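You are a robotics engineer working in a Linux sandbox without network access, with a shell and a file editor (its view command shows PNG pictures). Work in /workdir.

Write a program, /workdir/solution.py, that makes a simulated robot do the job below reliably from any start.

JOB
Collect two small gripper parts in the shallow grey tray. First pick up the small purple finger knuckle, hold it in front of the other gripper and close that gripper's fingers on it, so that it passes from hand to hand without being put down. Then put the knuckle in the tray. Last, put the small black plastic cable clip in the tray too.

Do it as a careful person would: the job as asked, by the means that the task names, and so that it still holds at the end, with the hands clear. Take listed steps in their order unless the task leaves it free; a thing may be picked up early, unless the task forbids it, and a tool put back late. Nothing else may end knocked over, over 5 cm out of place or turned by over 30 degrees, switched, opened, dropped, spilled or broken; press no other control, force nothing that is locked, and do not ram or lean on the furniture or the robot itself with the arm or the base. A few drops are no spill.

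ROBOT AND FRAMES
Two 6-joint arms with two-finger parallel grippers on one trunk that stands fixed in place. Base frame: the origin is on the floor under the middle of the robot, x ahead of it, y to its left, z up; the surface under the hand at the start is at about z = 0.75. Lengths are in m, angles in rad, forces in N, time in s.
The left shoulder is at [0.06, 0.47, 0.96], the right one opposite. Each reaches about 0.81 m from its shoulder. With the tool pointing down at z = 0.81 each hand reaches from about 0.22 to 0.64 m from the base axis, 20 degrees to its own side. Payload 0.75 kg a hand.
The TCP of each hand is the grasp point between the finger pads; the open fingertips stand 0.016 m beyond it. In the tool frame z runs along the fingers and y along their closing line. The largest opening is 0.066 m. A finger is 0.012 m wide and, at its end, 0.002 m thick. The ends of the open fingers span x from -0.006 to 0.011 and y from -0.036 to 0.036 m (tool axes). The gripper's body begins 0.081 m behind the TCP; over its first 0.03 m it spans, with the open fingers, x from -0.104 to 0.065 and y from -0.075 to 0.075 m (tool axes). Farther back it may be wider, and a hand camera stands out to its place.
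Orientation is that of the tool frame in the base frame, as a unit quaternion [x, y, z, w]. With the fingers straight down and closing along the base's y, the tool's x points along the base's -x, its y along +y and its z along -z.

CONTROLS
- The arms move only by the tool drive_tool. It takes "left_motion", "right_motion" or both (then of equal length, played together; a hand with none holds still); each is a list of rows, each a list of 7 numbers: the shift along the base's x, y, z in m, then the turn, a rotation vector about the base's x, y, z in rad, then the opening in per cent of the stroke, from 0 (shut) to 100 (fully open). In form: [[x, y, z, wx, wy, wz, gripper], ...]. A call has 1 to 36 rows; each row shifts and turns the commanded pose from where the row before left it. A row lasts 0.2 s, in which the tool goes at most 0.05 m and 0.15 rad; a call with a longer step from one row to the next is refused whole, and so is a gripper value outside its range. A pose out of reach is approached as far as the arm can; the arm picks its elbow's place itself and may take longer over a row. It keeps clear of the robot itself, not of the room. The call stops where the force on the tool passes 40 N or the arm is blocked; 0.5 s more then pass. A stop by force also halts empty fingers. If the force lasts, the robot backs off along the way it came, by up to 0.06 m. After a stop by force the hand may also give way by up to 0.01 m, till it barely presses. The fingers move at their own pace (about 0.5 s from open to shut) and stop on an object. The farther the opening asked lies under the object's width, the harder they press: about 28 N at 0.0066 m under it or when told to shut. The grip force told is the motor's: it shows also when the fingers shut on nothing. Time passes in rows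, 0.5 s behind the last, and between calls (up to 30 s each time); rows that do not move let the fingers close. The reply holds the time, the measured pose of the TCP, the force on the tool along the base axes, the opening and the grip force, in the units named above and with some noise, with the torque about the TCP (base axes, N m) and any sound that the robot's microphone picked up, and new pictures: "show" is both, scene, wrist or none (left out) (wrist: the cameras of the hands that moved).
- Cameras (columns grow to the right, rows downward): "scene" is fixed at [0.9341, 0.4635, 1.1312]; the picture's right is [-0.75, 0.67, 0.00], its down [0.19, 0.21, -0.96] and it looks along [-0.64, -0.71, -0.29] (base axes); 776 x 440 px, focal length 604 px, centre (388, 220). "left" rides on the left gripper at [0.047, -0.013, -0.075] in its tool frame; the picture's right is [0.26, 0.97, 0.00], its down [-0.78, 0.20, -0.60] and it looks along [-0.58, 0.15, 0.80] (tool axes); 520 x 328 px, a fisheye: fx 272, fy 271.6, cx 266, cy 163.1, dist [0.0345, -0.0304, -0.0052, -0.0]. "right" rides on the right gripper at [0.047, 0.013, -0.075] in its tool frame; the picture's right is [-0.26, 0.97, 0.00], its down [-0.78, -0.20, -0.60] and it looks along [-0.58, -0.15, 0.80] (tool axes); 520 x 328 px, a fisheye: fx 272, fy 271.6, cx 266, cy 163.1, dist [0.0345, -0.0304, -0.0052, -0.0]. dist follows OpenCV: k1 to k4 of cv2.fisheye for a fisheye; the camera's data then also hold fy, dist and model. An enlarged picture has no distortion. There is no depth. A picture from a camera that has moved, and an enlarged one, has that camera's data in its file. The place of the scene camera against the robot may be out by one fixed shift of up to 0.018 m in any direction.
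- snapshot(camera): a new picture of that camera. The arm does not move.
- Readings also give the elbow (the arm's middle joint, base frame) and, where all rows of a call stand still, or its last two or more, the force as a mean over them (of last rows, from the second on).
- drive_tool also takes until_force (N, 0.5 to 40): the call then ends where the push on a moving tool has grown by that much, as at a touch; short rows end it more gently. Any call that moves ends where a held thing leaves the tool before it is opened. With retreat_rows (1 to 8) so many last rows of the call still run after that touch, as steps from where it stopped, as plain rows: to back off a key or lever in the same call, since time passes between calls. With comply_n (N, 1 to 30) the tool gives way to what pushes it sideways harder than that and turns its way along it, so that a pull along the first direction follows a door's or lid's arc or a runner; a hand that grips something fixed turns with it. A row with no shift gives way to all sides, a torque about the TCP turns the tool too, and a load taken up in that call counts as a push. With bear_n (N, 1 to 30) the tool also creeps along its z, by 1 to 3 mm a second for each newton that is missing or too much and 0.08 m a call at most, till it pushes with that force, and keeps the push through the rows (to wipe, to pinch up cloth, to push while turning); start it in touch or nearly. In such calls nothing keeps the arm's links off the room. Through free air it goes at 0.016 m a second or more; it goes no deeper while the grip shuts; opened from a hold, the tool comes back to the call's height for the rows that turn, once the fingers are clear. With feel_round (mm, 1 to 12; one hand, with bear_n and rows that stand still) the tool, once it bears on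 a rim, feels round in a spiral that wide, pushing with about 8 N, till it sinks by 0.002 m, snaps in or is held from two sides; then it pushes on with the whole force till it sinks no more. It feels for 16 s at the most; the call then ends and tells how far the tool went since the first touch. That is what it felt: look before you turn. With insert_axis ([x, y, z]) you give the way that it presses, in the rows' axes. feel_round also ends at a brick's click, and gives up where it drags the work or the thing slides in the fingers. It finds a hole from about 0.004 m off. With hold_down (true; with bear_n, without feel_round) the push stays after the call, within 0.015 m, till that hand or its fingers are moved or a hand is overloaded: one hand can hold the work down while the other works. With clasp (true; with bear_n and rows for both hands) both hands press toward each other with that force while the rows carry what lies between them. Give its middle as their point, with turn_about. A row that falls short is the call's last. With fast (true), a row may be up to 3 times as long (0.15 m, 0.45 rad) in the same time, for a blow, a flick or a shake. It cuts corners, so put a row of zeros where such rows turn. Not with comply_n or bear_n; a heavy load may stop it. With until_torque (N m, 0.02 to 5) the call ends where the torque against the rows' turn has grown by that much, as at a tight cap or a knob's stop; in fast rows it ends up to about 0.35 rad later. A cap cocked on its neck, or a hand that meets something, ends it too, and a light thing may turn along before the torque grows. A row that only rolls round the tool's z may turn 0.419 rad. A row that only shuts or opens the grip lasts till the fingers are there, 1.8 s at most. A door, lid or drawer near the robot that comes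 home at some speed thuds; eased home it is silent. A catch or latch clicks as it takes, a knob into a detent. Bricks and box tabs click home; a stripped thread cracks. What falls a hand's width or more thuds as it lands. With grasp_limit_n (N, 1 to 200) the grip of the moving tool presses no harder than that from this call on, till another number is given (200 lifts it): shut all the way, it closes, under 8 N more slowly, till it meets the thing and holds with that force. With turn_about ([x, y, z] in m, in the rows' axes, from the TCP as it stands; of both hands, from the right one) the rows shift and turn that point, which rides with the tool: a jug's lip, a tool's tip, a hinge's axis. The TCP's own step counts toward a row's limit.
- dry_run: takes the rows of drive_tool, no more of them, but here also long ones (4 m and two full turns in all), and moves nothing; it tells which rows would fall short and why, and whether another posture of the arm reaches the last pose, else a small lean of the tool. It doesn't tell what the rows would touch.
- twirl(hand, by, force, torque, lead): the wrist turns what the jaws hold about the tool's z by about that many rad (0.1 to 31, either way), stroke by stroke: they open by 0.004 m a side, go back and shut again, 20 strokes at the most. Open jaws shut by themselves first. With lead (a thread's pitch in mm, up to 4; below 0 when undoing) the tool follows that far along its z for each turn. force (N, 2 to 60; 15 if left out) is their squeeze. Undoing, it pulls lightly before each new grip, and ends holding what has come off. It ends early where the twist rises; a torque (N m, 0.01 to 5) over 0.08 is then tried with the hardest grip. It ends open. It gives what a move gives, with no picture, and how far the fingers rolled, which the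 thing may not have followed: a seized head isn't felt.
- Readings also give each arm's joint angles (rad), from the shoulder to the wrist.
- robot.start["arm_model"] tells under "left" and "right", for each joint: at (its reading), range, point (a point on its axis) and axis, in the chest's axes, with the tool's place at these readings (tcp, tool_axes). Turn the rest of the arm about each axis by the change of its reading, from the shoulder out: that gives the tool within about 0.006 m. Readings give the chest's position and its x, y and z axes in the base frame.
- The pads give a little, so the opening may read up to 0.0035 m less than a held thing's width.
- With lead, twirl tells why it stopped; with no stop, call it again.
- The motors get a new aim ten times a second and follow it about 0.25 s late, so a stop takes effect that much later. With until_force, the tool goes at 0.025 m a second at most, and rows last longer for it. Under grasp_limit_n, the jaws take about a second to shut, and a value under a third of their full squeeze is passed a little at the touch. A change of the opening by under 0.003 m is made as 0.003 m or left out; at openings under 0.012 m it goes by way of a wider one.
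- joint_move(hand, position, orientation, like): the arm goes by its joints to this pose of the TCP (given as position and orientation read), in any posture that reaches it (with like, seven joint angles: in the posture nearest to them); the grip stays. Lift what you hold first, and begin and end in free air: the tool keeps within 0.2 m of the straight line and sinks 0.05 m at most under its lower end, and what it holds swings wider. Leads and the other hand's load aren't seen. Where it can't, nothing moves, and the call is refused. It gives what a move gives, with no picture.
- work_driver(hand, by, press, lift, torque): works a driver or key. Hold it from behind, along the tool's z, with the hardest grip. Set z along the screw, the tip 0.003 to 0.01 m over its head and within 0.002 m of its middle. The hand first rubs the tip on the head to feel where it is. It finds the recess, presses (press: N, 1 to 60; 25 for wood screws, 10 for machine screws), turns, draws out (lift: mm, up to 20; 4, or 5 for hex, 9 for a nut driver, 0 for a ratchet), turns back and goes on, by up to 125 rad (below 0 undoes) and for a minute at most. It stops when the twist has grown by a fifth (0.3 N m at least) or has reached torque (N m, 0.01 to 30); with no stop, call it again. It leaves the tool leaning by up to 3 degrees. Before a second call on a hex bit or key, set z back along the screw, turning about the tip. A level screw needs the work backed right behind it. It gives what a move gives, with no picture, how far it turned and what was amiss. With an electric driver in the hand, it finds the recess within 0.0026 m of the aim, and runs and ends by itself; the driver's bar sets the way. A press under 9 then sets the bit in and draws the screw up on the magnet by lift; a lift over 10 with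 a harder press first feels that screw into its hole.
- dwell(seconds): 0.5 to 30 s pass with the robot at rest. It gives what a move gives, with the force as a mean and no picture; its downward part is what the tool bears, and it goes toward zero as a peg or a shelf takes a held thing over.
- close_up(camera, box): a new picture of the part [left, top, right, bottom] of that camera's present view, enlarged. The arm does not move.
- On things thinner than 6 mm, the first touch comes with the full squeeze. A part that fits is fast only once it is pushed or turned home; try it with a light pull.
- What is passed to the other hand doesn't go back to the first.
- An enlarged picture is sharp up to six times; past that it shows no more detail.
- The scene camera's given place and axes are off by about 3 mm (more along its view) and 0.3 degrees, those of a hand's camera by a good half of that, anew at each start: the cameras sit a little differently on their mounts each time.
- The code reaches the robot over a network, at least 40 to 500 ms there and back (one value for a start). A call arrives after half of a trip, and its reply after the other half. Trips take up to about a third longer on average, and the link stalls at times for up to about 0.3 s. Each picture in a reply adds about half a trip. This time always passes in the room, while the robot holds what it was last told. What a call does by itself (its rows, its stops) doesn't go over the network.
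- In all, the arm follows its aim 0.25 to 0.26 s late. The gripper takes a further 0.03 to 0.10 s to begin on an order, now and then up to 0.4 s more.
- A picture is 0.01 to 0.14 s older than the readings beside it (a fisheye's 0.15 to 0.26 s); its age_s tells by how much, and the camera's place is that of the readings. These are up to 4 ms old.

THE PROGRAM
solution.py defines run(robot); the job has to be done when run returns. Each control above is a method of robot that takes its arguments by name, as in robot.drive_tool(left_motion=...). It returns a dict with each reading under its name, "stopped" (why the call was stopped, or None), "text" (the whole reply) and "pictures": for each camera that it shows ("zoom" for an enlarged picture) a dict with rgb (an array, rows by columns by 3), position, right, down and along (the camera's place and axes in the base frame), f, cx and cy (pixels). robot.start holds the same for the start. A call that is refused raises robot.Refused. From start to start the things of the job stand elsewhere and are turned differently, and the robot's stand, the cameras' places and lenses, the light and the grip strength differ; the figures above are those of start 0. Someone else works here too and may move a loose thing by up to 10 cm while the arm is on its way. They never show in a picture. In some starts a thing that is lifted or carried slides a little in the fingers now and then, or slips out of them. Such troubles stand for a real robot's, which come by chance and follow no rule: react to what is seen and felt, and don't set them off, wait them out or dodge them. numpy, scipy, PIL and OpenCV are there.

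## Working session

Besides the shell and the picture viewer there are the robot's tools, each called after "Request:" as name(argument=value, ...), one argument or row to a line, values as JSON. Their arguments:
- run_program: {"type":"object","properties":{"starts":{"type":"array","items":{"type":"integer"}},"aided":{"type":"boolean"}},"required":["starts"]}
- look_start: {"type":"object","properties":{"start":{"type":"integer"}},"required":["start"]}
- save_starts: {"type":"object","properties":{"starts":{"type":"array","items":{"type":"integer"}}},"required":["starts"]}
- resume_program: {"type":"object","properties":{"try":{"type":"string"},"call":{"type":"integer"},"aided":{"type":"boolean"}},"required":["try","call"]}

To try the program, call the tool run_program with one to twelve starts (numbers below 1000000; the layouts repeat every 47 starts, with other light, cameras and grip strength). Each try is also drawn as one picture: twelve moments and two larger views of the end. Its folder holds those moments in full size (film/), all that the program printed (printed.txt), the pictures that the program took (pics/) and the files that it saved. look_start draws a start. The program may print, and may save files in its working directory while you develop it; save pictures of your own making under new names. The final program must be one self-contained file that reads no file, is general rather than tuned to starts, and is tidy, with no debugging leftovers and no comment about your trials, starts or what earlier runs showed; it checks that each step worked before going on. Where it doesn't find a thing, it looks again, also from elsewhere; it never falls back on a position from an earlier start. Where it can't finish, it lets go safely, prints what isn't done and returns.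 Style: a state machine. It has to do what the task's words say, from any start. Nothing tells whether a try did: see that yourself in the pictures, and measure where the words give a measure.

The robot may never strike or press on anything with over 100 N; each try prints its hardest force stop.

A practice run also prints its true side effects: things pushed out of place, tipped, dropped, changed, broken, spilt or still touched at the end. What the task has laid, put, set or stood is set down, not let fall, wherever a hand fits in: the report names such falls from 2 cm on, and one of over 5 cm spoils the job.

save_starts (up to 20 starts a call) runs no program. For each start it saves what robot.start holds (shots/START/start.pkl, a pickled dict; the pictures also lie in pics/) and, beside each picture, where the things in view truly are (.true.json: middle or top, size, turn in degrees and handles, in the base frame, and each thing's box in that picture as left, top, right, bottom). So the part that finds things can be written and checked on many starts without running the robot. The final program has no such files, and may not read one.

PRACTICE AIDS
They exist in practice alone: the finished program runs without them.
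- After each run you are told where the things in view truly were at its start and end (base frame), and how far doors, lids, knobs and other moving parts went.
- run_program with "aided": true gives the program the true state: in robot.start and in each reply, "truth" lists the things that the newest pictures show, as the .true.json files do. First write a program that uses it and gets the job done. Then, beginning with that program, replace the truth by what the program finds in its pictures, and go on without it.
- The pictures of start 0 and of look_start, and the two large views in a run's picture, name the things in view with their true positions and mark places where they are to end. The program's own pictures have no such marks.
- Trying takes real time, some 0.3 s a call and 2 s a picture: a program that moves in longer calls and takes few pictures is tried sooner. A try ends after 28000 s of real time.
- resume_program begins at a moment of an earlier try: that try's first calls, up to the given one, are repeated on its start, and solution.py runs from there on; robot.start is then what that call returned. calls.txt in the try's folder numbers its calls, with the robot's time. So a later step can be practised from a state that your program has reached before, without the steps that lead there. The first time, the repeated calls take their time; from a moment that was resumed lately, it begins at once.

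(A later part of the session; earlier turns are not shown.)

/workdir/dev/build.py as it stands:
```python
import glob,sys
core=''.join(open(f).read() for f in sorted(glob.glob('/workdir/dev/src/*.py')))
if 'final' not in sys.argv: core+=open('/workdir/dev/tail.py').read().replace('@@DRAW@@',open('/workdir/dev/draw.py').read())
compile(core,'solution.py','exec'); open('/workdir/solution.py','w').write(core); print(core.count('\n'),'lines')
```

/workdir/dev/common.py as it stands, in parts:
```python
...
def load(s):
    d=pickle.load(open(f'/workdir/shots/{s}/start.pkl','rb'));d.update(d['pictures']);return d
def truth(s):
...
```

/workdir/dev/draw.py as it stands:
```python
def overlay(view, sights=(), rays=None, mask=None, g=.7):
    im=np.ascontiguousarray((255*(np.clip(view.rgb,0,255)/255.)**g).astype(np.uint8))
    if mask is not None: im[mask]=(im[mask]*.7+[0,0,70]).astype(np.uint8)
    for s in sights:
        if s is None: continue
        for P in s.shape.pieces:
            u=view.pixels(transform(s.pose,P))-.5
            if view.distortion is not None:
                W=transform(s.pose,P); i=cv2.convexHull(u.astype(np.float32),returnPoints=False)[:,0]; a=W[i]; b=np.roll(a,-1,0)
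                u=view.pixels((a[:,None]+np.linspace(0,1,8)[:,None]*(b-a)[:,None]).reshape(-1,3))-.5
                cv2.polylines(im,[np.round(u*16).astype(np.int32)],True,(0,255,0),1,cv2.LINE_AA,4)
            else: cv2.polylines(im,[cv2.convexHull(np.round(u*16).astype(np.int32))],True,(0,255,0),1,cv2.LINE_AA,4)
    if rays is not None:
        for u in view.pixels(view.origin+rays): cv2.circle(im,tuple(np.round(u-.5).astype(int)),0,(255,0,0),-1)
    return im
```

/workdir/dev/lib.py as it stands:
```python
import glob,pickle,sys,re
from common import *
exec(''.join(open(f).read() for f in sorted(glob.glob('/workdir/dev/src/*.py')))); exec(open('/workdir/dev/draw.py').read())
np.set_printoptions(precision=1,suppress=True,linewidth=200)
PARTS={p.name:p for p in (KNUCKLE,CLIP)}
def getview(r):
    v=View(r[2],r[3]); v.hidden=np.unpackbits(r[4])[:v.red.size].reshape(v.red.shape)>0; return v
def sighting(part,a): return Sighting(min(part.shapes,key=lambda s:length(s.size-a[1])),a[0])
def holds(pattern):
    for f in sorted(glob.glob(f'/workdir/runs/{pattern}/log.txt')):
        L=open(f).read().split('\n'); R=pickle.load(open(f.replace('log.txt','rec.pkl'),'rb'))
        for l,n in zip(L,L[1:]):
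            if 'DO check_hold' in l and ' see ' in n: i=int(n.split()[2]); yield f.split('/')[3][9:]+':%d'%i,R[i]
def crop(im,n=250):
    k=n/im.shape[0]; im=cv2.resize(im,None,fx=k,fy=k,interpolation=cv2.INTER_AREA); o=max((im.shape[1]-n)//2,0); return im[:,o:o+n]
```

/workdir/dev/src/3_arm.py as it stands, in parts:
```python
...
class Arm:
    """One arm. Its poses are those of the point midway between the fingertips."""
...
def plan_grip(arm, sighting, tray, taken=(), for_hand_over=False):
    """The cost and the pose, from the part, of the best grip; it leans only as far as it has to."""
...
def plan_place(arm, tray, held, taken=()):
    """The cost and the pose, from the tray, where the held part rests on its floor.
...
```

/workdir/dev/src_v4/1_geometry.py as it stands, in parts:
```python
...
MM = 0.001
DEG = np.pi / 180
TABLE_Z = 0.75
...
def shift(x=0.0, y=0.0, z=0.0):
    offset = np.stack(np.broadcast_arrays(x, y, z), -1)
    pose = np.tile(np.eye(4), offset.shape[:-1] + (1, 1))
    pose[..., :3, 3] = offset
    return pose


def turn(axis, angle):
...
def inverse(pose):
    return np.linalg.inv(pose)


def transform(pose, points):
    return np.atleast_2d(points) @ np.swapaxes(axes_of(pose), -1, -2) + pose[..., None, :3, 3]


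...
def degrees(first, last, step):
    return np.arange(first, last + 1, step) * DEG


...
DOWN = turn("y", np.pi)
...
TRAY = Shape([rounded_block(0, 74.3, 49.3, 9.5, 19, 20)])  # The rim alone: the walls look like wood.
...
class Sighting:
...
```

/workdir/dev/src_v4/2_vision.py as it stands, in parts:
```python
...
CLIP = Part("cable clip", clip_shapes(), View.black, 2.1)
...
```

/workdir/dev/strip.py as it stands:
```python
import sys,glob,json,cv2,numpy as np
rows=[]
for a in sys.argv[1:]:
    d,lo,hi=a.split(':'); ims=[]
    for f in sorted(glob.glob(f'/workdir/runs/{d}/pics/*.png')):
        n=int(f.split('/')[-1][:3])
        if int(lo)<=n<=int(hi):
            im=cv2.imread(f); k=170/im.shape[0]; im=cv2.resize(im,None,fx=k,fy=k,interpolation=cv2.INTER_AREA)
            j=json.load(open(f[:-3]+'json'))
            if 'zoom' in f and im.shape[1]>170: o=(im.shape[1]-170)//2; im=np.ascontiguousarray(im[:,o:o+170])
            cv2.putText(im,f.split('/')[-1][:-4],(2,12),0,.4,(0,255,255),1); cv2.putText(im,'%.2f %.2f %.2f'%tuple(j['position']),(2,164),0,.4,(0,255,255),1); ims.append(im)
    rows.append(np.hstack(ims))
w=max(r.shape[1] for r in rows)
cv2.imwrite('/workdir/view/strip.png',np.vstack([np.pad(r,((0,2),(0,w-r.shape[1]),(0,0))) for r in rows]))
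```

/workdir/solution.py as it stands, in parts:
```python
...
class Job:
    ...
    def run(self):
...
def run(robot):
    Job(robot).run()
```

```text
truly, at the end (base frame, m): small purple finger knuckle middle [0.548, 0.011, 0.76], turned -136.0 degrees; parts tray middle [0.55, -0.028, 0.76], turned 102.0 degrees; black cable clip middle [0.55, -0.055, 0.759], turned -169.0 degrees; large stepper motor shaft middle [0.346, -0.183, 0.809], turned to 0.0 degrees (shut 0.0, open 360.0); large stepper motor middle [0.345, -0.179, 0.775], turned 110.0 degrees; boom signal wire middle [0.585, -0.383, 0.98]; yellow motor strap middle [0.398, -0.188, 0.752], turned 63.0 degrees; boom forearm middle [0.567, -0.458, 1.056], turned to 0.0 degrees (shut 0.0, open 25.0); boom servo wire middle [0.597, -0.388, 0.966]; boom upper link middle [0.562, -0.489, 0.987], turned to -0.0 degrees (shut 0.0, open 20.0); boom video cable middle [0.631, -0.394, 0.98]; brown prototype board middle [0.4, -0.112, 0.752], turned 59.0 degrees; boom turntable middle [0.607, -0.399, 0.852], turned to -0.0 degrees (shut 0.0, open 20.0); camera head lead middle [0.676, -0.362, 1.01]; camera head middle [0.693, -0.314, 1.034], turned to 0.0 degrees (shut 0.0, open 40.0); grey motor cable middle [0.619, -0.496, 0.816]
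truly, parts that move: large stepper motor shaft turns from 0 (shut) to 360 (open) degrees: 0 at the start, 0 to 0 on the way, 0 at the end; press lever turns from 0 (shut) to 125 (open) degrees: -0 at the start, -0 to -0 on the way, -0 at the end; boom forearm turns from 0 (shut) to 25 (open) degrees: 0 at the start, 0 to 0 on the way, 0 at the end; camera head turns from 0 (shut) to 40 (open) degrees: 0 at the start, 0 to 0 on the way, 0 at the end; boom upper link turns from 0 (shut) to 20 (open) degrees: -0 at the start, -0 to -0 on the way, -0 at the end; lens focus ring turns from 0 (shut) to 120 (open) degrees: 0 at the start, 0 to 0 on the way, 0 at the end; boom turntable turns from 0 (shut) to 20 (open) degrees: -0 at the start, -0 to -0 on the way, -0 at the end
Done: the knuckle has passed from hand to hand, and it and the clip lie in the tray.

start 494693: the program ran to its end; ended at 131 s after 87 calls; force stops 0; side effects: none; picture: runs/023_start494693/film.png
truly, at the start (base frame, m): small purple finger knuckle middle [0.331, 0.114, 0.756], turned 0.0 degrees; parts tray middle [0.505, -0.165, 0.76], turned -165.0 degrees; black cable clip middle [0.248, -0.001, 0.755], turned -43.0 degrees; large stepper motor shaft middle [0.296, -0.233, 0.809], turned to 0.0 degrees (shut 0.0, open 360.0); large stepper motor middle [0.295, -0.229, 0.775], turned 110.0 degrees; brown prototype board middle [0.35, -0.162, 0.752], turned 59.0 degrees; yellow motor strap middle [0.348, -0.238, 0.752], turned 63.0 degrees; boom signal wire middle [0.535, -0.433, 0.98]; boom servo wire middle [0.547, -0.438, 0.966]; camera head middle [0.643, -0.364, 1.034], turned to 0.0 degrees (shut 0.0, open 40.0); boom forearm middle [0.517, -0.508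, 1.056], turned to 0.0 degrees (shut 0.0, open 25.0); boom video cable middle [0.581, -0.444, 0.98]; lens focus ring middle [0.672, -0.327, 1.041], turned to 0.0 degrees (shut 0.0, open 120.0); camera head lead middle [0.626, -0.412, 1.01]; boom upper link middle [0.512, -0.539, 0.987], turned to -0.0 degrees (shut 0.0, open 20.0); boom turntable middle [0.557, -0.449, 0.852], turned to -0.0 degrees (shut 0.0, open 20.0)
truly, at the end (base frame, m): small purple finger knuckle middle [0.48, -0.165, 0.76], turned -147.0 degrees; parts tray middle [0.505, -0.165, 0.76], turned -165.0 degrees; black cable clip middle [0.535, -0.154, 0.759], turned -144.0 degrees; large stepper motor shaft middle [0.296, -0.233, 0.809], turned to 0.0 degrees (shut 0.0, open 360.0); large stepper motor middle [0.295, -0.229, 0.775], turned 110.0 degrees; boom signal wire middle [0.535, -0.433, 0.98]; boom servo wire middle [0.547, -0.438, 0.966]; yellow motor strap middle [0.348, -0.238, 0.752], turned 63.0 degrees; boom forearm middle [0.517, -0.508, 1.056], turned to 0.0 degrees (shut 0.0, open 25.0); boom upper link middle [0.512, -0.539, 0.987], turned to -0.0 degrees (shut 0.0, open 20.0); boom video cable middle [0.581, -0.444, 0.98]; brown prototype board middle [0.35, -0.162, 0.752], turned 59.0 degrees; boom turntable middle [0.557, -0.449, 0.852], turned to -0.0 degrees (shut 0.0, open 20.0); press lever middle [0.616, 0.43, 1.031], turned to -0.0 degrees (shut 0.0, open 125.0); camera head middle [0.643, -0.364, 1.034], turned to 0.0 degrees (shut 0.0, open 40.0); lens focus ring middle [0.672, -0.327, 1.041], turned to 0.0 degrees (shut 0.0, open 120.0)
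truly, parts that move: large stepper motor shaft turns from 0 (shut) to 360 (open) degrees: 0 at the start, 0 to 0 on the way, 0 at the end; camera head turns from 0 (shut) to 40 (open) degrees: 0 at the start, 0 to 0 on the way, 0 at the end; boom forearm turns from 0 (shut) to 25 (open) degrees: 0 at the start, 0 to 0 on the way, 0 at the end; lens focus ring turns from 0 (shut) to 120 (open) degrees: 0 at the start, 0 to 0 on the way, 0 at the end; boom upper link turns from 0 (shut) to 20 (open) degrees: -0 at the start, -0 to -0 on the way, -0 at the end; boom turntable turns from 0 (shut) to 20 (open) degrees: -0 at the start, -0 to -0 on the way, -0 at the end; press ram slides from 0 (shut) to 34 (open) mm: 0 at the start, 0 to 0 on the way, 0 at the end; press lever turns from 0 (shut) to 125 (open) degrees: -0 at the start, -0 to -0 on the way, -0 at the end
Done: the knuckle has passed from hand to hand, and it and the clip lie in the tray.

start 550296: the program ran to its end; ended at 160 s after 96 calls; force stops 0; side effects: none; picture: runs/023_start550296/film.png
truly, at the start (base frame, m): small purple finger knuckle middle [0.491, 0.144, 0.756], turned -46.0 degrees; parts tray middle [0.564, -0.149, 0.76], turned -157.0 degrees; black cable clip middle [0.408, -0.153, 0.755], turned -12.0 degrees; boom signal wire middle [0.535, -0.383, 0.98]; boom servo wire middle [0.547, -0.388, 0.966]; boom video cable middle [0.581, -0.394, 0.98]; large stepper motor shaft middle [0.296, -0.183, 0.809], turned to 0.0 degrees (shut 0.0, open 360.0); camera head lead middle [0.626, -0.362, 1.01]; camera head middle [0.643, -0.314, 1.034], turned to 0.0 degrees (shut 0.0, open 40.0); boom turntable middle [0.557, -0.399, 0.852], turned to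 -0.0 degrees (shut 0.0, open 20.0); boom forearm middle [0.517, -0.458, 1.056], turned to 0.0 degrees (shut 0.0, open 25.0); yellow motor strap middle [0.348, -0.188, 0.752], turned 63.0 degrees; large stepper motor middle [0.295, -0.179, 0.775], turned 110.0 degrees; boom upper link middle [0.512, -0.489, 0.987], turned to -0.0 degrees (shut 0.0, open 20.0); lens focus ring middle [0.672, -0.277, 1.041], turned to 0.0 degrees (shut 0.0, open 120.0); brown prototype board middle [0.35, -0.112, 0.752], turned 59.0 degrees
truly, at the end (base frame, m): small purple finger knuckle middle [0.59, -0.143, 0.76], turned -151.0 degrees; parts tray middle [0.564, -0.149, 0.76], turned -157.0 degrees; black cable clip middle [0.527, -0.166, 0.759], turned 26.0 degrees; large stepper motor shaft middle [0.296, -0.183, 0.809], turned to 0.0 degrees (shut 0.0, open 360.0); boom signal wire middle [0.535, -0.383, 0.98]; boom servo wire middle [0.547, -0.388, 0.966]; boom forearm middle [0.517, -0.458, 1.056], turned to 0.0 degrees (shut 0.0, open 25.0); boom upper link middle [0.512, -0.489, 0.987], turned to -0.0 degrees (shut 0.0, open 20.0); large stepper motor middle [0.295, -0.179, 0.775], turned 110.0 degrees; yellow motor strap middle [0.348, -0.188, 0.752], turned 63.0 degrees; boom video cable middle [0.581, -0.394, 0.98]; boom turntable middle [0.557, -0.399, 0.852], turned to -0.0 degrees (shut 0.0, open 20.0); camera head lead middle [0.626, -0.362, 1.01]; brown prototype board middle [0.35, -0.112, 0.752], turned 59.0 degrees; short grey cable middle [0.555, -0.461, 0.812]; camera head middle [0.643, -0.314, 1.034], turned to 0.0 degrees (shut 0.0, open 40.0)
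truly, parts that move: large stepper motor shaft turns from 0 (shut) to 360 (open) degrees: 0 at the start, 0 to 0 on the way, 0 at the end; camera head turns from 0 (shut) to 40 (open) degrees: 0 at the start, 0 to 0 on the way, 0 at the end; boom turntable turns from 0 (shut) to 20 (open) degrees: -0 at the start, -0 to -0 on the way, -0 at the end; boom forearm turns from 0 (shut) to 25 (open) degrees: 0 at the start, 0 to 0 on the way, 0 at the end; boom upper link turns from 0 (shut) to 20 (open) degrees: -0 at the start, -0 to -0 on the way, -0 at the end; lens focus ring turns from 0 (shut) to 120 (open) degrees: 0 at the start, 0 to 0 on the way, 0 at the end; press lever turns from 0 (shut) to 125 (open) degrees: -0 at the start, -0 to -0 on the way, -0 at the end
Done: the knuckle has passed from hand to hand, and it and the clip lie in the tray.

start 943986: the program ran to its end; ended at 154 s after 91 calls; force stops 0; side effects: none; picture: runs/023_start943986/film.png
truly, at the start (base frame, m): small purple finger knuckle middle [0.509, 0.057, 0.756], turned 41.0 degrees; parts tray middle [0.543, -0.205, 0.76], turned 150.0 degrees; black cable clip middle [0.329, -0.107, 0.755], turned 106.0 degrees; large stepper motor shaft middle [0.346, -0.283, 0.809], turned to 0.0 degrees (shut 0.0, open 360.0); large stepper motor middle [0.345, -0.279, 0.775], turned 110.0 degrees; yellow motor strap middle [0.398, -0.288, 0.752], turned 63.0 degrees; boom signal wire middle [0.585, -0.483, 0.98]; brown prototype board middle [0.4, -0.212, 0.752], turned 59.0 degrees; boom servo wire middle [0.597, -0.488, 0.966]; boom video cable middle [0.631, -0.494, 0.98]; camera head middle [0.693, -0.414, 1.034], turned to 0.0 degrees (shut 0.0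, open 40.0); boom forearm middle [0.567, -0.558, 1.056], turned to 0.0 degrees (shut 0.0, open 25.0); camera head lead middle [0.676, -0.462, 1.01]; lens focus ring middle [0.722, -0.377, 1.041], turned to 0.0 degrees (shut 0.0, open 120.0); boom upper link middle [0.562, -0.589, 0.987], turned to -0.0 degrees (shut 0.0, open 20.0); boom turntable middle [0.607, -0.499, 0.852], turned to -0.0 degrees (shut 0.0, open 20.0)
truly, at the end (base frame, m): small purple finger knuckle middle [0.527, -0.197, 0.76], turned -150.0 degrees; parts tray middle [0.543, -0.205, 0.76], turned 149.0 degrees; black cable clip middle [0.57, -0.221, 0.759], turned -4.0 degrees; large stepper motor shaft middle [0.346, -0.283, 0.809], turned to 0.0 degrees (shut 0.0, open 360.0); large stepper motor middle [0.345, -0.279, 0.775], turned 110.0 degrees; yellow motor strap middle [0.398, -0.288, 0.752], turned 63.0 degrees; brown prototype board middle [0.4, -0.212, 0.752], turned 59.0 degrees; boom signal wire middle [0.585, -0.483, 0.98]; boom servo wire middle [0.597, -0.488, 0.966]; boom forearm middle [0.567, -0.558, 1.056], turned to 0.0 degrees (shut 0.0, open 25.0); boom upper link middle [0.562, -0.589, 0.987], turned to -0.0 degrees (shut 0.0, open 20.0); boom video cable middle [0.631, -0.494, 0.98]; boom turntable middle [0.607, -0.499, 0.852], turned to -0.0 degrees (shut 0.0, open 20.0); camera head lead middle [0.676, -0.462, 1.01]; camera head middle [0.693, -0.414, 1.034], turned to 0.0 degrees (shut 0.0, open 40.0); lens focus ring middle [0.722, -0.377, 1.041], turned to 0.0 degrees (shut 0.0, open 120.0)
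truly, parts that move: large stepper motor shaft turns from 0 (shut) to 360 (open) degrees: 0 at the start, 0 to 0 on the way, 0 at the end; camera head turns from 0 (shut) to 40 (open) degrees: 0 at the start, 0 to 0 on the way, 0 at the end; boom forearm turns from 0 (shut) to 25 (open) degrees: 0 at the start, 0 to 0 on the way, 0 at the end; lens focus ring turns from 0 (shut) to 120 (open) degrees: 0 at the start, 0 to 0 on the way, 0 at the end; boom upper link turns from 0 (shut) to 20 (open) degrees: -0 at the start, -0 to -0 on the way, -0 at the end; boom turntable turns from 0 (shut) to 20 (open) degrees: -0 at the start, -0 to -0 on the way, -0 at the end; press ram slides from 0 (shut) to 34 (open) mm: 0 at the start, 0 to 0 on the way, 0 at the end; press lever turns from 0 (shut) to 125 (open) degrees: -0 at the start, -0 to -0 on the way, -0 at the end
pick_clip: the cable clip is no longer where it was
Done: the knuckle has passed from hand to hand, and it and the clip lie in the tray.

start 34682: the program ran to its end; ended at 156 s after 96 calls; force stops 0; side effects: none; picture: runs/023_start34682/film.png
truly, at the start (base frame, m): small purple finger knuckle middle [0.47, -0.024, 0.756], turned 44.0 degrees; parts tray middle [0.636, -0.183, 0.76], turned -161.0 degrees; black cable clip middle [0.475, 0.029, 0.755], turned 100.0 degrees; large stepper motor shaft middle [0.346, -0.183, 0.809], turned to 0.0 degrees (shut 0.0, open 360.0); large stepper motor middle [0.345, -0.179, 0.775], turned 110.0 degrees; brown prototype board middle [0.4, -0.112, 0.752], turned 59.0 degrees; yellow motor strap middle [0.398, -0.188, 0.752], turned 63.0 degrees; boom signal wire middle [0.585, -0.383, 0.98]; boom servo wire middle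 [0.597, -0.388, 0.966]; boom forearm middle [0.567, -0.458, 1.056], turned to 0.0 degrees (shut 0.0, open 25.0); boom video cable middle [0.631, -0.394, 0.98]; camera head middle [0.693, -0.314, 1.034], turned to 0.0 degrees (shut 0.0, open 40.0); camera head lead middle [0.676, -0.362, 1.01]; lens focus ring middle [0.722, -0.277, 1.041], turned to 0.0 degrees (shut 0.0, open 120.0); boom upper link middle [0.562, -0.489, 0.987], turned to -0.0 degrees (shut 0.0, open 20.0); boom turntable middle [0.607, -0.399, 0.852], turned to -0.0 degrees (shut 0.0, open 20.0)
truly, at the end (base frame, m): small purple finger knuckle middle [0.655, -0.178, 0.76], turned 26.0 degrees; parts tray middle [0.636, -0.183, 0.76], turned -161.0 degrees; black cable clip middle [0.601, -0.189, 0.759], turned 26.0 degrees; large stepper motor shaft middle [0.346, -0.183, 0.809], turned to 0.0 degrees (shut 0.0, open 360.0); large stepper motor middle [0.345, -0.179, 0.775], turned 110.0 degrees; boom signal wire middle [0.585, -0.383, 0.98]; boom forearm middle [0.567, -0.458, 1.056], turned to 0.0 degrees (shut 0.0, open 25.0); yellow motor strap middle [0.398, -0.188, 0.752], turned 63.0 degrees; boom servo wire middle [0.597, -0.388, 0.966]; boom upper link middle [0.562, -0.489, 0.987], turned to -0.0 degrees (shut 0.0, open 20.0); boom video cable middle [0.631, -0.394, 0.98]; brown prototype board middle [0.4, -0.112, 0.752], turned 59.0 degrees; boom turntable middle [0.607, -0.399, 0.852], turned to -0.0 degrees (shut 0.0, open 20.0); camera head lead middle [0.676, -0.362, 1.01]; camera head middle [0.693, -0.314, 1.034], turned to 0.0 degrees (shut 0.0, open 40.0); press lever middle [0.666, 0.48, 1.031], turned to -0.0 degrees (shut 0.0, open 125.0)
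truly, parts that move: large stepper motor shaft turns from 0 (shut) to 360 (open) degrees: 0 at the start, 0 to 0 on the way, 0 at the end; boom forearm turns from 0 (shut) to 25 (open) degrees: 0 at the start, 0 to 0 on the way, 0 at the end; camera head turns from 0 (shut) to 40 (open) degrees: 0 at the start, 0 to 0 on the way, 0 at the end; lens focus ring turns from 0 (shut) to 120 (open) degrees: 0 at the start, 0 to 0 on the way, 0 at the end; boom upper link turns from 0 (shut) to 20 (open) degrees: -0 at the start, -0 to -0 on the way, -0 at the end; boom turntable turns from 0 (shut) to 20 (open) degrees: -0 at the start, -0 to -0 on the way, -0 at the end; press lever turns from 0 (shut) to 125 (open) degrees: -0 at the start, -0 to -0 on the way, -0 at the end; gear motor shaft turns from 0 (shut) to 360 (open) degrees: 0 at the start, 0 to 0 on the way, 0 at the end
pick_clip: the fingers closed to 0.0 mm, which is not the cable clip's width
Done: the knuckle has passed from hand to hand, and it and the clip lie in the tray.

start 561979: the program ran to its end; ended at 141 s after 83 calls; force stops 0; side effects: none; picture: runs/023_start561979/film.png
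truly, at the start (base frame, m): small purple finger knuckle middle [0.421, 0.026, 0.756], turned -121.0 degrees; parts tray middle [0.603, -0.077, 0.76], turned 2.0 degrees; black cable clip middle [0.44, -0.09, 0.755], turned 136.0 degrees; large stepper motor shaft middle [0.296, -0.233, 0.809], turned to 0.0 degrees (shut 0.0, open 360.0); large stepper motor middle [0.295, -0.229, 0.775], turned 110.0 degrees; brown prototype board middle [0.35, -0.162, 0.752], turned 59.0 degrees; yellow motor strap middle [0.348, -0.238, 0.752], turned 63.0 degrees; boom signal wire middle [0.535, -0.433, 0.98]; camera head middle [0.643, -0.364, 1.034], turned to 0.0 degrees (shut 0.0, open 40.0); lens focus ring middle [0.672, -0.327, 1.041], turned to 0.0 degrees (shut 0.0, open 120.0); boom video cable middle [0.581, -0.444, 0.98]; boom forearm middle [0.517, -0.508, 1.056], turned to 0.0 degrees (shut 0.0, open 25.0); camera head lead middle [0.626, -0.412, 1.01]; boom turntable middle [0.557, -0.449, 0.852], turned to -0.0 degrees (shut 0.0, open 20.0); boom upper link middle [0.512, -0.539, 0.987], turned to -0.0 degrees (shut 0.0, open 20.0)
truly, at the end (base frame, m): small purple finger knuckle middle [0.621, -0.071, 0.76], turned -147.0 degrees; parts tray middle [0.603, -0.077, 0.76], turned 2.0 degrees; black cable clip middle [0.573, -0.078, 0.759], turned -174.0 degrees; large stepper motor shaft middle [0.296, -0.233, 0.809], turned to 0.0 degrees (shut 0.0, open 360.0); large stepper motor middle [0.295, -0.229, 0.775], turned 110.0 degrees; boom signal wire middle [0.535, -0.433, 0.98]; yellow motor strap middle [0.348, -0.238, 0.752], turned 63.0 degrees; boom servo wire middle [0.547, -0.438, 0.966]; boom forearm middle [0.517, -0.508, 1.056], turned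 to 0.0 degrees (shut 0.0, open 25.0); boom upper link middle [0.512, -0.539, 0.987], turned to -0.0 degrees (shut 0.0, open 20.0); brown prototype board middle [0.35, -0.162, 0.752], turned 59.0 degrees; boom video cable middle [0.581, -0.444, 0.98]; boom turntable middle [0.557, -0.449, 0.852], turned to -0.0 degrees (shut 0.0, open 20.0); camera head middle [0.643, -0.364, 1.034], turned to 0.0 degrees (shut 0.0, open 40.0); lens focus ring middle [0.672, -0.327, 1.041], turned to 0.0 degrees (shut 0.0, open 120.0); press ram middle [0.69, 0.39, 0.903], slid to 0.0 (shut 0.0, open 0.034)
truly, parts that move: large stepper motor shaft turns from 0 (shut) to 360 (open) degrees: 0 at the start, 0 to 0 on the way, 0 at the end; camera head turns from 0 (shut) to 40 (open) degrees: 0 at the start, 0 to 0 on the way, 0 at the end; lens focus ring turns from 0 (shut) to 120 (open) degrees: 0 at the start, 0 to 0 on the way, 0 at the end; boom forearm turns from 0 (shut) to 25 (open) degrees: 0 at the start, 0 to 0 on the way, 0 at the end; boom turntable turns from 0 (shut) to 20 (open) degrees: -0 at the start, -0 to -0 on the way, -0 at the end; boom upper link turns from 0 (shut) to 20 (open) degrees: -0 at the start, -0 to -0 on the way, -0 at the end; press ram slides from 0 (shut) to 34 (open) mm: 0 at the start, 0 to 0 on the way, 0 at the end; press lever turns from 0 (shut) to 125 (open) degrees: -0 at the start, -0 to -0 on the way, -0 at the end
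Done: the knuckle has passed from hand to hand, and it and the clip lie in the tray.

start 21695: the program ran to its end; ended at 170 s after 92 calls; force stops 0; side effects: none; picture: runs/023_start21695/film.png
truly, at the start (base frame, m): small purple finger knuckle middle [0.273, 0.046, 0.756], turned 36.0 degrees; parts tray middle [0.512, -0.286, 0.76], turned 54.0 degrees; black cable clip middle [0.378, -0.041, 0.755], turned -29.0 degrees; large stepper motor shaft middle [0.296, -0.283, 0.809], turned to 0.0 degrees (shut 0.0, open 360.0); large stepper motor middle [0.295, -0.279, 0.775], turned 110.0 degrees; boom signal wire middle [0.535, -0.483, 0.98]; yellow motor strap middle [0.348, -0.288, 0.752], turned 63.0 degrees; boom servo wire middle [0.547, -0.488, 0.966]; brown prototype board middle [0.35, -0.212, 0.752], turned 59.0 degrees; boom video cable middle [0.581, -0.494, 0.98]; boom forearm middle [0.517, -0.558, 1.056], turned to 0.0 degrees (shut 0.0, open 25.0); camera head middle [0.643, -0.414, 1.034], turned to 0.0 degrees (shut 0.0, open 40.0); camera head lead middle [0.626, -0.462, 1.01]; lens focus ring middle [0.672, -0.377, 1.041], turned to 0.0 degrees (shut 0.0, open 120.0); boom turntable middle [0.557, -0.499, 0.852], turned to -0.0 degrees (shut 0.0, open 20.0); boom upper link middle [0.512, -0.589, 0.987], turned to -0.0 degrees (shut 0.0, open 20.0)
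truly, at the end (base frame, m): small purple finger knuckle middle [0.502, -0.312, 0.76], turned 17.0 degrees; parts tray middle [0.512, -0.286, 0.76], turned 54.0 degrees; black cable clip middle [0.524, -0.268, 0.759], turned 20.0 degrees; large stepper motor shaft middle [0.296, -0.283, 0.809], turned to 0.0 degrees (shut 0.0, open 360.0); large stepper motor middle [0.295, -0.279, 0.775], turned 110.0 degrees; yellow motor strap middle [0.348, -0.288, 0.752], turned 63.0 degrees; brown prototype board middle [0.35, -0.212, 0.752], turned 59.0 degrees; boom signal wire middle [0.535, -0.483, 0.98]; boom servo wire middle [0.547, -0.488, 0.966]; boom forearm middle [0.517, -0.558, 1.056], turned to 0.0 degrees (shut 0.0, open 25.0); boom video cable middle [0.581, -0.494, 0.98]; boom upper link middle [0.512, -0.589, 0.987], turned to -0.0 degrees (shut 0.0, open 20.0); boom turntable middle [0.557, -0.499, 0.852], turned to -0.0 degrees (shut 0.0, open 20.0); camera head middle [0.643, -0.414, 1.034], turned to 0.0 degrees (shut 0.0, open 40.0); lens focus ring middle [0.672, -0.377, 1.041], turned to 0.0 degrees (shut 0.0, open 120.0); press ram middle [0.69, 0.34, 0.903], slid to 0.0 (shut 0.0, open 0.034)
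truly, parts that move: large stepper motor shaft turns from 0 (shut) to 360 (open) degrees: 0 at the start, 0 to 0 on the way, 0 at the end; boom forearm turns from 0 (shut) to 25 (open) degrees: 0 at the start, 0 to 0 on the way, 0 at the end; camera head turns from 0 (shut) to 40 (open) degrees: 0 at the start, 0 to 0 on the way, 0 at the end; lens focus ring turns from 0 (shut) to 120 (open) degrees: 0 at the start, 0 to 0 on the way, 0 at the end; boom turntable turns from 0 (shut) to 20 (open) degrees: -0 at the start, -0 to -0 on the way, -0 at the end; boom upper link turns from 0 (shut) to 20 (open) degrees: -0 at the start, -0 to -0 on the way, -0 at the end; press ram slides from 0 (shut) to 34 (open) mm: 0 at the start, 0 to 0 on the way, 0 at the end; gear motor shaft turns from 0 (shut) to 360 (open) degrees: 0 at the start, 0 to 0 on the way, 0 at the end
Done: the knuckle has passed from hand to hand, and it and the clip lie in the tray.

start 328650: the program ran to its end; ended at 139 s after 88 calls; force stops 0; side effects: none; picture: runs/023_start328650/film.png
truly, at the start (base frame, m): small purple finger knuckle middle [0.341, 0.158, 0.756], turned -12.0 degrees; parts tray middle [0.6, -0.035, 0.76], turned -132.0 degrees; black cable clip middle [0.422, -0.165, 0.755], turned 45.0 degrees; large stepper motor shaft middle [0.296, -0.183, 0.809], turned to 0.0 degrees (shut 0.0, open 360.0); large stepper motor middle [0.295, -0.179, 0.775], turned 110.0 degrees; brown prototype board middle [0.35, -0.112, 0.752], turned 59.0 degrees; yellow motor strap middle [0.348, -0.188, 0.752], turned 63.0 degrees; boom signal wire middle [0.535, -0.383, 0.98]; boom servo wire middle [0.547, -0.388, 0.966]; boom forearm middle [0.517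, -0.458, 1.056], turned to 0.0 degrees (shut 0.0, open 25.0); camera head middle [0.643, -0.314, 1.034], turned to 0.0 degrees (shut 0.0, open 40.0); boom video cable middle [0.581, -0.394, 0.98]; lens focus ring middle [0.672, -0.277, 1.041], turned to 0.0 degrees (shut 0.0, open 120.0); camera head lead middle [0.626, -0.362, 1.01]
truly, at the end (base frame, m): small purple finger knuckle middle [0.614, -0.022, 0.761], turned -114.0 degrees; parts tray middle [0.6, -0.035, 0.76], turned -132.0 degrees; black cable clip middle [0.573, -0.062, 0.759], turned 46.0 degrees; boom signal wire middle [0.535, -0.383, 0.98]; large stepper motor shaft middle [0.296, -0.183, 0.809], turned to 0.0 degrees (shut 0.0, open 360.0); boom servo wire middle [0.547, -0.388, 0.966]; boom forearm middle [0.517, -0.458, 1.056], turned to 0.0 degrees (shut 0.0, open 25.0); boom upper link middle [0.512, -0.489, 0.987], turned to -0.0 degrees (shut 0.0, open 20.0); large stepper motor middle [0.295, -0.179, 0.775], turned 110.0 degrees; boom video cable middle [0.581, -0.394, 0.98]; yellow motor strap middle [0.348, -0.188, 0.752], turned 63.0 degrees; boom turntable middle [0.557, -0.399, 0.852], turned to -0.0 degrees (shut 0.0, open 20.0); camera head lead middle [0.626, -0.362, 1.01]; brown prototype board middle [0.35, -0.112, 0.752], turned 59.0 degrees; short grey cable middle [0.555, -0.461, 0.812]; camera head middle [0.643, -0.314, 1.034], turned to 0.0 degrees (shut 0.0, open 40.0)
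truly, parts that move: large stepper motor shaft turns from 0 (shut) to 360 (open) degrees: 0 at the start, 0 to 0 on the way, 0 at the end; boom forearm turns from 0 (shut) to 25 (open) degrees: 0 at the start, 0 to 0 on the way, 0 at the end; camera head turns from 0 (shut) to 40 (open) degrees: 0 at the start, 0 to 0 on the way, 0 at the end; lens focus ring turns from 0 (shut) to 120 (open) degrees: 0 at the start, 0 to 0 on the way, 0 at the end; boom upper link turns from 0 (shut) to 20 (open) degrees: -0 at the start, -0 to -0 on the way, -0 at the end; boom turntable turns from 0 (shut) to 20 (open) degrees: -0 at the start, -0 to -0 on the way, -0 at the end; press lever turns from 0 (shut) to 125 (open) degrees: -0 at the start, -0 to -0 on the way, -0 at the end; press ram slides from 0 (shut) to 34 (open) mm: 0 at the start, 0 to 0 on the way, 0 at the end
Done: the knuckle has passed from hand to hand, and it and the clip lie in the tray.

start 601112: the program ran to its end; ended at 160 s after 95 calls; force stops 0; side effects: none; picture: runs/023_start601112/film.png
truly, at the start (base frame, m): small purple finger knuckle middle [0.404, 0.214, 0.756], turned -12.0 degrees; parts tray middle [0.539, -0.159, 0.76], turned 33.0 degrees; black cable clip middle [0.276, -0.084, 0.755], turned -35.0 degrees; large stepper motor shaft middle [0.296, -0.183, 0.809], turned to 0.0 degrees (shut 0.0, open 360.0); large stepper motor middle [0.295, -0.179, 0.775], turned 110.0 degrees; yellow motor strap middle [0.348, -0.188, 0.752], turned 63.0 degrees; boom signal wire middle [0.535, -0.383, 0.98]; brown prototype board middle [0.35, -0.112, 0.752], turned 59.0 degrees; boom servo wire middle [0.547, -0.388, 0.966]; boom video cable middle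 [0.581, -0.394, 0.98]; camera head middle [0.643, -0.314, 1.034], turned to 0.0 degrees (shut 0.0, open 40.0); boom forearm middle [0.517, -0.458, 1.056], turned to 0.0 degrees (shut 0.0, open 25.0); boom turntable middle [0.557, -0.399, 0.852], turned to -0.0 degrees (shut 0.0, open 20.0); camera head lead middle [0.626, -0.362, 1.01]; lens focus ring middle [0.672, -0.277, 1.041], turned to 0.0 degrees (shut 0.0, open 120.0); boom upper link middle [0.512, -0.489, 0.987], turned to -0.0 degrees (shut 0.0, open 20.0)
truly, at the end (base frame, m): small purple finger knuckle middle [0.524, -0.176, 0.76], turned -146.0 degrees; parts tray middle [0.538, -0.159, 0.76], turned 33.0 degrees; black cable clip middle [0.558, -0.152, 0.759], turned 26.0 degrees; large stepper motor shaft middle [0.296, -0.183, 0.809], turned to 0.0 degrees (shut 0.0, open 360.0); boom signal wire middle [0.535, -0.383, 0.98]; boom servo wire middle [0.547, -0.388, 0.966]; boom forearm middle [0.517, -0.458, 1.056], turned to 0.0 degrees (shut 0.0, open 25.0); large stepper motor middle [0.295, -0.179, 0.775], turned 110.0 degrees; boom upper link middle [0.512, -0.489, 0.987], turned to -0.0 degrees (shut 0.0, open 20.0); yellow motor strap middle [0.348, -0.188, 0.752], turned 63.0 degrees; boom video cable middle [0.581, -0.394, 0.98]; boom turntable middle [0.557, -0.399, 0.852], turned to -0.0 degrees (shut 0.0, open 20.0); camera head lead middle [0.626, -0.362, 1.01]; brown prototype board middle [0.35, -0.112, 0.752], turned 59.0 degrees; camera head middle [0.643, -0.314, 1.034], turned to 0.0 degrees (shut 0.0, open 40.0); press lever middle [0.616, 0.48, 1.031], turned to -0.0 degrees (shut 0.0, open 125.0)
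truly, parts that move: large stepper motor shaft turns from 0 (shut) to 360 (open) degrees: 0 at the start, 0 to 0 on the way, 0 at the end; camera head turns from 0 (shut) to 40 (open) degrees: 0 at the start, 0 to 0 on the way, 0 at the end; boom forearm turns from 0 (shut) to 25 (open) degrees: 0 at the start, 0 to 0 on the way, 0 at the end; boom turntable turns from 0 (shut) to 20 (open) degrees: -0 at the start, -0 to -0 on the way, -0 at the end; lens focus ring turns from 0 (shut) to 120 (open) degrees: 0 at the start, 0 to 0 on the way, 0 at the end; boom upper link turns from 0 (shut) to 20 (open) degrees: -0 at the start, -0 to -0 on the way, -0 at the end; press lever turns from 0 (shut) to 125 (open) degrees: -0 at the start, -0 to -0 on the way, -0 at the end
Done: the knuckle has passed from hand to hand, and it and the clip lie in the tray.
```

```bash
cd /workdir; python - <<'E'
import glob,subprocess
args=[]
for d in '022_start197274','023_start943986','023_start34682':
    sc=sorted(int(f.split('/')[-1][:3]) for f in glob.glob(f'runs/{d}/pics/*scene.png'))
    args.append(f'{d}:{sc[-2]}:{sc[-1]+1}')
print(args); subprocess.run(['python','dev/strip.py',*args])
E
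cp solution.py /tmp/s.py; cd dev; python build.py final; cmp ../solution.py /tmp/s.py && cmp ../solution.py ../runs/023_start34682/solution.py && echo same; grep -nE "open\(|pickle|truth|imwrite|import " ../solution.py; awk 'length>120' ../solution.py | wc -l
```

```text
['022_start197274:66:81', '023_start943986:64:78', '023_start34682:64:85']
1280 lines
same
7:from collections import Counter
8:from dataclasses import dataclass, replace
9:from enum import Enum
10:from functools import cached_property
12:import cv2
13:import numpy as np
14:from scipy.interpolate import interp1d
15:from scipy.ndimage import binary_fill_holes, gaussian_filter1d, map_coordinates
16:from scipy.spatial.transform import Rotation
0
```

View /workdir/view/strip.png

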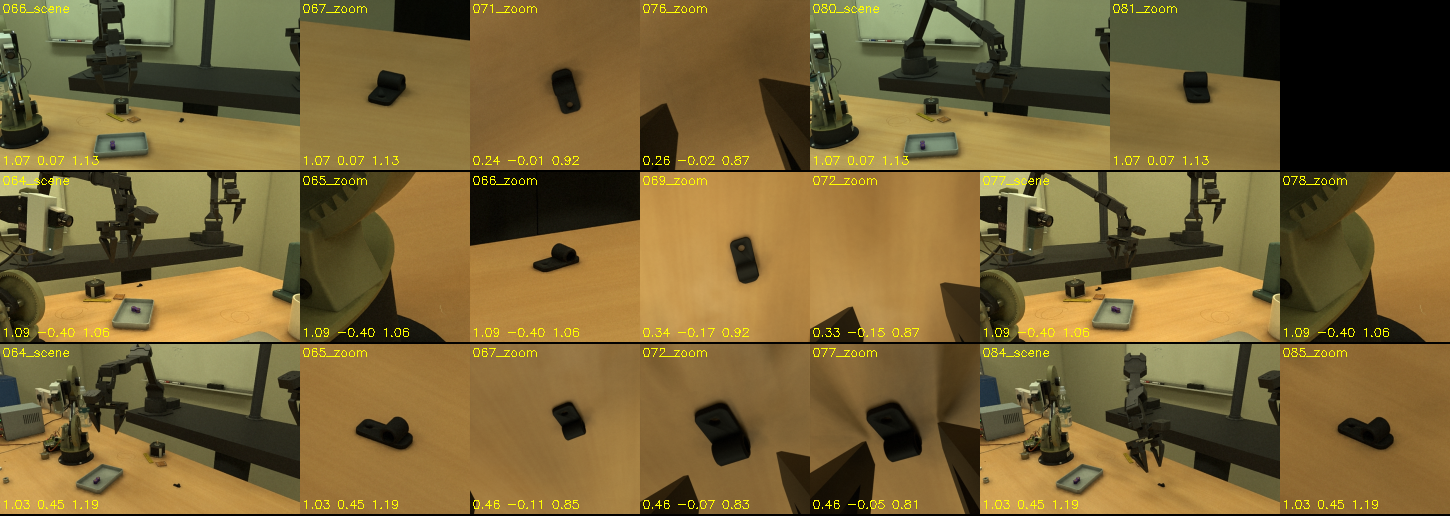

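```bash
cd /workdir/dev; cp ../solution.py /workdir/dev/final_36of36.py; rm -rf src_v5; cp -r src src_v5; python build.py
```

```text
1423 lines
```

Request:
run_program(
  starts=[34682],
)

```text
start 34682: the program ran to its end; ended at 157 s after 97 calls; force stops 0; side effects: none; picture: runs/024_start34682/film.png
truly, at the start (base frame, m): small purple finger knuckle middle [0.47, -0.024, 0.756], turned 44.0 degrees; parts tray middle [0.636, -0.183, 0.76], turned -161.0 degrees; black cable clip middle [0.475, 0.029, 0.755], turned 100.0 degrees; large stepper motor shaft middle [0.346, -0.183, 0.809], turned to 0.0 degrees (shut 0.0, open 360.0); large stepper motor middle [0.345, -0.179, 0.775], turned 110.0 degrees; brown prototype board middle [0.4, -0.112, 0.752], turned 59.0 degrees; yellow motor strap middle [0.398, -0.188, 0.752], turned 63.0 degrees; boom signal wire middle [0.585, -0.383, 0.98]; boom servo wire middle [0.597, -0.388, 0.966]; boom forearm middle [0.567, -0.458, 1.056], turned to 0.0 degrees (shut 0.0, open 25.0); boom video cable middle [0.631, -0.394, 0.98]; camera head middle [0.693, -0.314, 1.034], turned to 0.0 degrees (shut 0.0, open 40.0); camera head lead middle [0.676, -0.362, 1.01]; lens focus ring middle [0.722, -0.277, 1.041], turned to 0.0 degrees (shut 0.0, open 120.0); boom upper link middle [0.562, -0.489, 0.987], turned to -0.0 degrees (shut 0.0, open 20.0); boom turntable middle [0.607, -0.399, 0.852], turned to -0.0 degrees (shut 0.0, open 20.0)
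truly, at the end (base frame, m): small purple finger knuckle middle [0.665, -0.174, 0.76], turned 24.0 degrees; parts tray middle [0.636, -0.183, 0.76], turned -161.0 degrees; black cable clip middle [0.604, -0.195, 0.759], turned 25.0 degrees; large stepper motor shaft middle [0.346, -0.183, 0.809], turned to 0.0 degrees (shut 0.0, open 360.0); large stepper motor middle [0.345, -0.179, 0.775], turned 110.0 degrees; boom signal wire middle [0.585, -0.383, 0.98]; yellow motor strap middle [0.398, -0.188, 0.752], turned 63.0 degrees; boom forearm middle [0.567, -0.458, 1.056], turned to 0.0 degrees (shut 0.0, open 25.0); boom servo wire middle [0.597, -0.388, 0.966]; boom upper link middle [0.562, -0.489, 0.987], turned to -0.0 degrees (shut 0.0, open 20.0); boom video cable middle [0.631, -0.394, 0.98]; brown prototype board middle [0.4, -0.112, 0.752], turned 59.0 degrees; boom turntable middle [0.607, -0.399, 0.852], turned to -0.0 degrees (shut 0.0, open 20.0); camera head lead middle [0.676, -0.362, 1.01]; press lever middle [0.666, 0.48, 1.031], turned to -0.0 degrees (shut 0.0, open 125.0); camera head middle [0.693, -0.314, 1.034], turned to 0.0 degrees (shut 0.0, open 40.0)
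truly, parts that move: large stepper motor shaft turns from 0 (shut) to 360 (open) degrees: 0 at the start, 0 to 0 on the way, 0 at the end; boom forearm turns from 0 (shut) to 25 (open) degrees: 0 at the start, 0 to 0 on the way, 0 at the end; camera head turns from 0 (shut) to 40 (open) degrees: 0 at the start, 0 to 0 on the way, 0 at the end; lens focus ring turns from 0 (shut) to 120 (open) degrees: 0 at the start, 0 to 0 on the way, 0 at the end; boom upper link turns from 0 (shut) to 20 (open) degrees: -0 at the start, -0 to -0 on the way, -0 at the end; boom turntable turns from 0 (shut) to 20 (open) degrees: -0 at the start, -0 to -0 on the way, -0 at the end; press lever turns from 0 (shut) to 125 (open) degrees: -0 at the start, -0 to -0 on the way, -0 at the end; gear motor shaft turns from 0 (shut) to 360 (open) degrees: 0 at the start, 0 to 0 on the way, 0 at the end
pick_clip: the fingers closed to 0.0 mm, which is not the cable clip's width
Done: the knuckle has passed from hand to hand, and it and the clip lie in the tray.
```

```bash
cd /workdir/runs; awk '/STATE pick_clip/{f=1} /STATE place_clip/{f=0} f' 024_start34682/log.txt | cut -c1-170; echo; awk '/STATE pick_clip/{f=1} /STATE place_clip/{f=0} f' 016_start184/log.txt | cut -c1-170; cd ../dev; python build.py final
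```

```text
 89.9 STATE pick_clip
 89.9   see 18 recognise cable clip m0.89 [484.2  35.2 749. ] tilt 0 yaw 101 sh12 (0.2s)
 95.1   right travel [480.9 -17.  806.2] tilt 35 err [-3.7 -1.4 -4. ] 1.5deg n 1 F [-7.5 -5.4 -0.5]
 95.1   see 19 recognise cable clip m0.89 [474.   30.1 751.2] tilt 2 yaw 102 sh12 (0.1s)
 95.1  DO take right cable clip   
 99.4   right move [471.4  20.2 777.1] tilt 31 err [-0.2 -0.2  0.1] 0.2deg n 2 F [ 5.5  5.1 -2.6]
 99.4   see 20 follow cable clip m0.92 [474.1  29.1 753.6] tilt 2 yaw 102 sh12 (0.1s)
103.5   right move [473.2  34.5 753.6] tilt 29 err [-0.3  0.8 -1. ] 0.1deg n 2 F [ 1.4  3.1 -1.8]
103.5   see 21 follow cable clip m0.87 [473.9  29.7 753.5] tilt 3 yaw 102 sh12 (0.1s)
105.2   right grip 15 -> 15.0
106.6   right grip 0 -> 0.0
106.6 !! take the fingers closed to 0.0 mm, which is not the cable clip's width
106.6 !! pick_clip the fingers closed to 0.0 mm, which is not the cable clip's width
106.6 STATE recover
108.0   right grip 28 -> 28.1
110.3   right move [472.6  11.8 805. ] tilt 30 err [-1.5  1.6 -3.4] 0.6deg n 1 F [13.7 12.1 -1.3]
111.7   right grip 66 -> 66.0
111.7 STATE pick_clip
111.7   see 22 recognise cable clip m0.89 [485.8  43.5 750.4] tilt 0 yaw 77 sh12 (0.2s)
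114.9   right travel [473.8  -7.1 805.4] tilt 35 err [-0.3 -0.6  1.3] 0.5deg n 1 F [ 0.4 -0.2 -0.1]
114.9   see 23 recognise cable clip m0.91 [474.   37.5 751.9] tilt 2 yaw 79 sh12 (0.2s)
114.9  DO take right cable clip   
119.3   right move [471.5  27.9 776.9] tilt 31 err [ 0.5  0.8 -0.8] 0.3deg n 2 F [14.  13.5 -2.1]
119.3   see 24 follow cable clip m0.96 [473.8  37.2 751.1] tilt 2 yaw 79 sh12 (0.1s)
125.1   right move [474.8  42.6 750.3] tilt 31 err [-0.2  0.9  0.7] 0.2deg n 3 F [-14.3 -13.3   0.9]
125.1   see 25 follow cable clip m0.94 [474.5  37.9 752.6] tilt 2 yaw 79 sh12 (0.0s)
126.8   right grip 15 -> 15.0
128.2   right grip 0 -> 11.7
128.2    held [ 4.   0.  -4.3] x [-86.4  -0.1  50.4] None
130.8   right move [474.8  43.6 791. ] tilt 31 err [-0.6  0.4 -2.2] 0.4deg n 1 F [ 4.9  4.6 -1.3]

 81.2 STATE pick_clip
 81.2   see 16 recognise cable clip m0.89 [477.2  34.5 750.4] tilt 1 yaw 101 sh12 (0.1s)
 86.1   right travel [474.  -13.3 810.7] tilt 30 err [-4.2 -2.8 -0.6] 1.8deg n 1 F [-4.8 -3.5 -2.2]
 86.1   see 17 recognise cable clip m0.87 [475.8  31.6 751.6] tilt 2 yaw 102 sh12 (0.2s)
 86.1  DO take right cable clip   
 88.5   right move [473.2  21.8 777.6] tilt 31 err [ 0.2 -0.7 -1.2] 0.3deg n 1 F [-1.9 -1.2 -1.4]
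 88.5   see 18 follow cable clip m0.90 [475.9  30.8 753.5] tilt 3 yaw 102 sh12 (0.0s)
 90.8   right move [474.9  36.2 753.5] tilt 29 err [ 0.  -1.  -0.3] 0.1deg n 1 F [1.1 1.1 0.1]
 90.8   see 19 follow cable clip m0.86 [475.6  31.1 753.4] tilt 3 yaw 102 sh12 (0.1s)
 92.3   right grip 15 -> 15.0
 93.5   right grip 0 -> 0.0
 93.5 !! take the fingers closed to 0.0 mm, which is not the cable clip's width
 93.5 !! pick_clip the fingers closed to 0.0 mm, which is not the cable clip's width
 93.5 STATE recover
 94.9   right grip 28 -> 28.2
 97.0   right move [471.9  11.8 798.8] tilt 29 err [-0.3  2.5 -1.5] 0.3deg n 1 F [13.4 13.  -0.7]
 98.4   right grip 66 -> 65.9
 98.4 STATE pick_clip
 98.4   see 20 recognise cable clip m0.90 [484.2  37.7 750.4] tilt 1 yaw 94 sh12 (0.2s)
101.0   right travel [475.   -9.3 810.7] tilt 30 err [0.5 0.5 4.9] 0.5deg n 1 F [5.1 4.3 0.8]
101.0   see 21 recognise cable clip m0.90 [484.   36.1 751.7] tilt 2 yaw 96 sh12 (0.2s)
101.0  DO take right cable clip   
106.7   right move [480.2  26.4 777.6] tilt 31 err [-1.7 -1.8 -2.2] 0.6deg n 3 F [-1.  -1.  -2.3]
106.7   see 22 follow cable clip m0.94 [483.5  35.6 753. ] tilt 2 yaw 95 sh12 (0.1s)
109.1   right move [483.2  41.1 753.1] tilt 31 err [ 0.4 -1.1 -0.2] 0.3deg n 1 F [-12.  -12.4  -0.3]
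109.1   see 23 follow cable clip m0.93 [483.9  36.1 753.3] tilt 2 yaw 95 sh12 (0.1s)
110.6   right grip 15 -> 15.0
111.9   right grip 0 -> 11.5
111.9    held [ 4.2 -0.7 -1.6] x [-85.7  17.2  48.5] None
114.3   right move [483.9  40.5 794. ] tilt 31 err [ 1.2  2.2 -1.4] 0.3deg n 1 F [10.4 10.1 -3.4]
1280 lines
```

```bash
cd /workdir/dev; cat > t16.py <<'E'
from lib import *
import json,glob,pickle
def things(s):
    seen={}
    for f in glob.glob(f'/workdir/shots/{s}/pics/*.true.json'):
        for t in json.load(open(f))['things']: seen[t['name']]=t
    return seen
for s in range(47):
    T=things(s); c=T['black cable clip']; t=T['parts tray']
    st=pickle.load(open(f'/workdir/shots/{s}/start.pkl','rb'))
    clip=Sighting(CLIP.shapes[0],shift(*c['centre'][:2],TABLE_Z)@turn('z',c['yaw']*DEG))
    tray=Sighting(TRAY,shift(*t['centre'][:2],TABLE_Z)@turn('z',t['yaw']*DEG))
    res=[]
    for side in 'left','right':
        a=Arm(None,side,dict(st)); cost,g=plan_grip(a,clip,tray)
        res.append((cost+plan_place(a,tray,replace(clip,pose=inverse(DOWN)))[0]+2*(side=='left'),side,cost,g))
    _,side,cost,g=min(res,key=lambda r:r[0])
    y=g[:3,1]*np.sign(g[1,1]); z=g[:3,2]
    centre=transform(inverse(g),[5*MM,0,5.1*MM])[0]/MM
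    if cost>1.5: print(s,side,'cost %.1f yaw %.0f tip %.0f tilt %.0f'%(cost,np.degrees(np.arctan2(-y[0],y[1])),np.degrees(np.arcsin(y[2])),np.degrees(np.arccos(-z[2]))),'tube centre: across %.1f, behind tips %.1f'%(centre[0],-centre[2]))
E
python t16.py; ls ../runs | python -c "
import sys
print([l.strip() for l in sys.stdin if int(l.split('start')[1])%47==43])"
```

```text
10 right cost 3.9 yaw 0 tip -8 tilt 8 tube centre: across 1.0, behind tips 1.6
43 right cost 3.7 yaw -10 tip -3 tilt 30 tube centre: across -0.4, behind tips 0.4
['009_start90', '016_start184', '023_start34682', '024_start34682']
```

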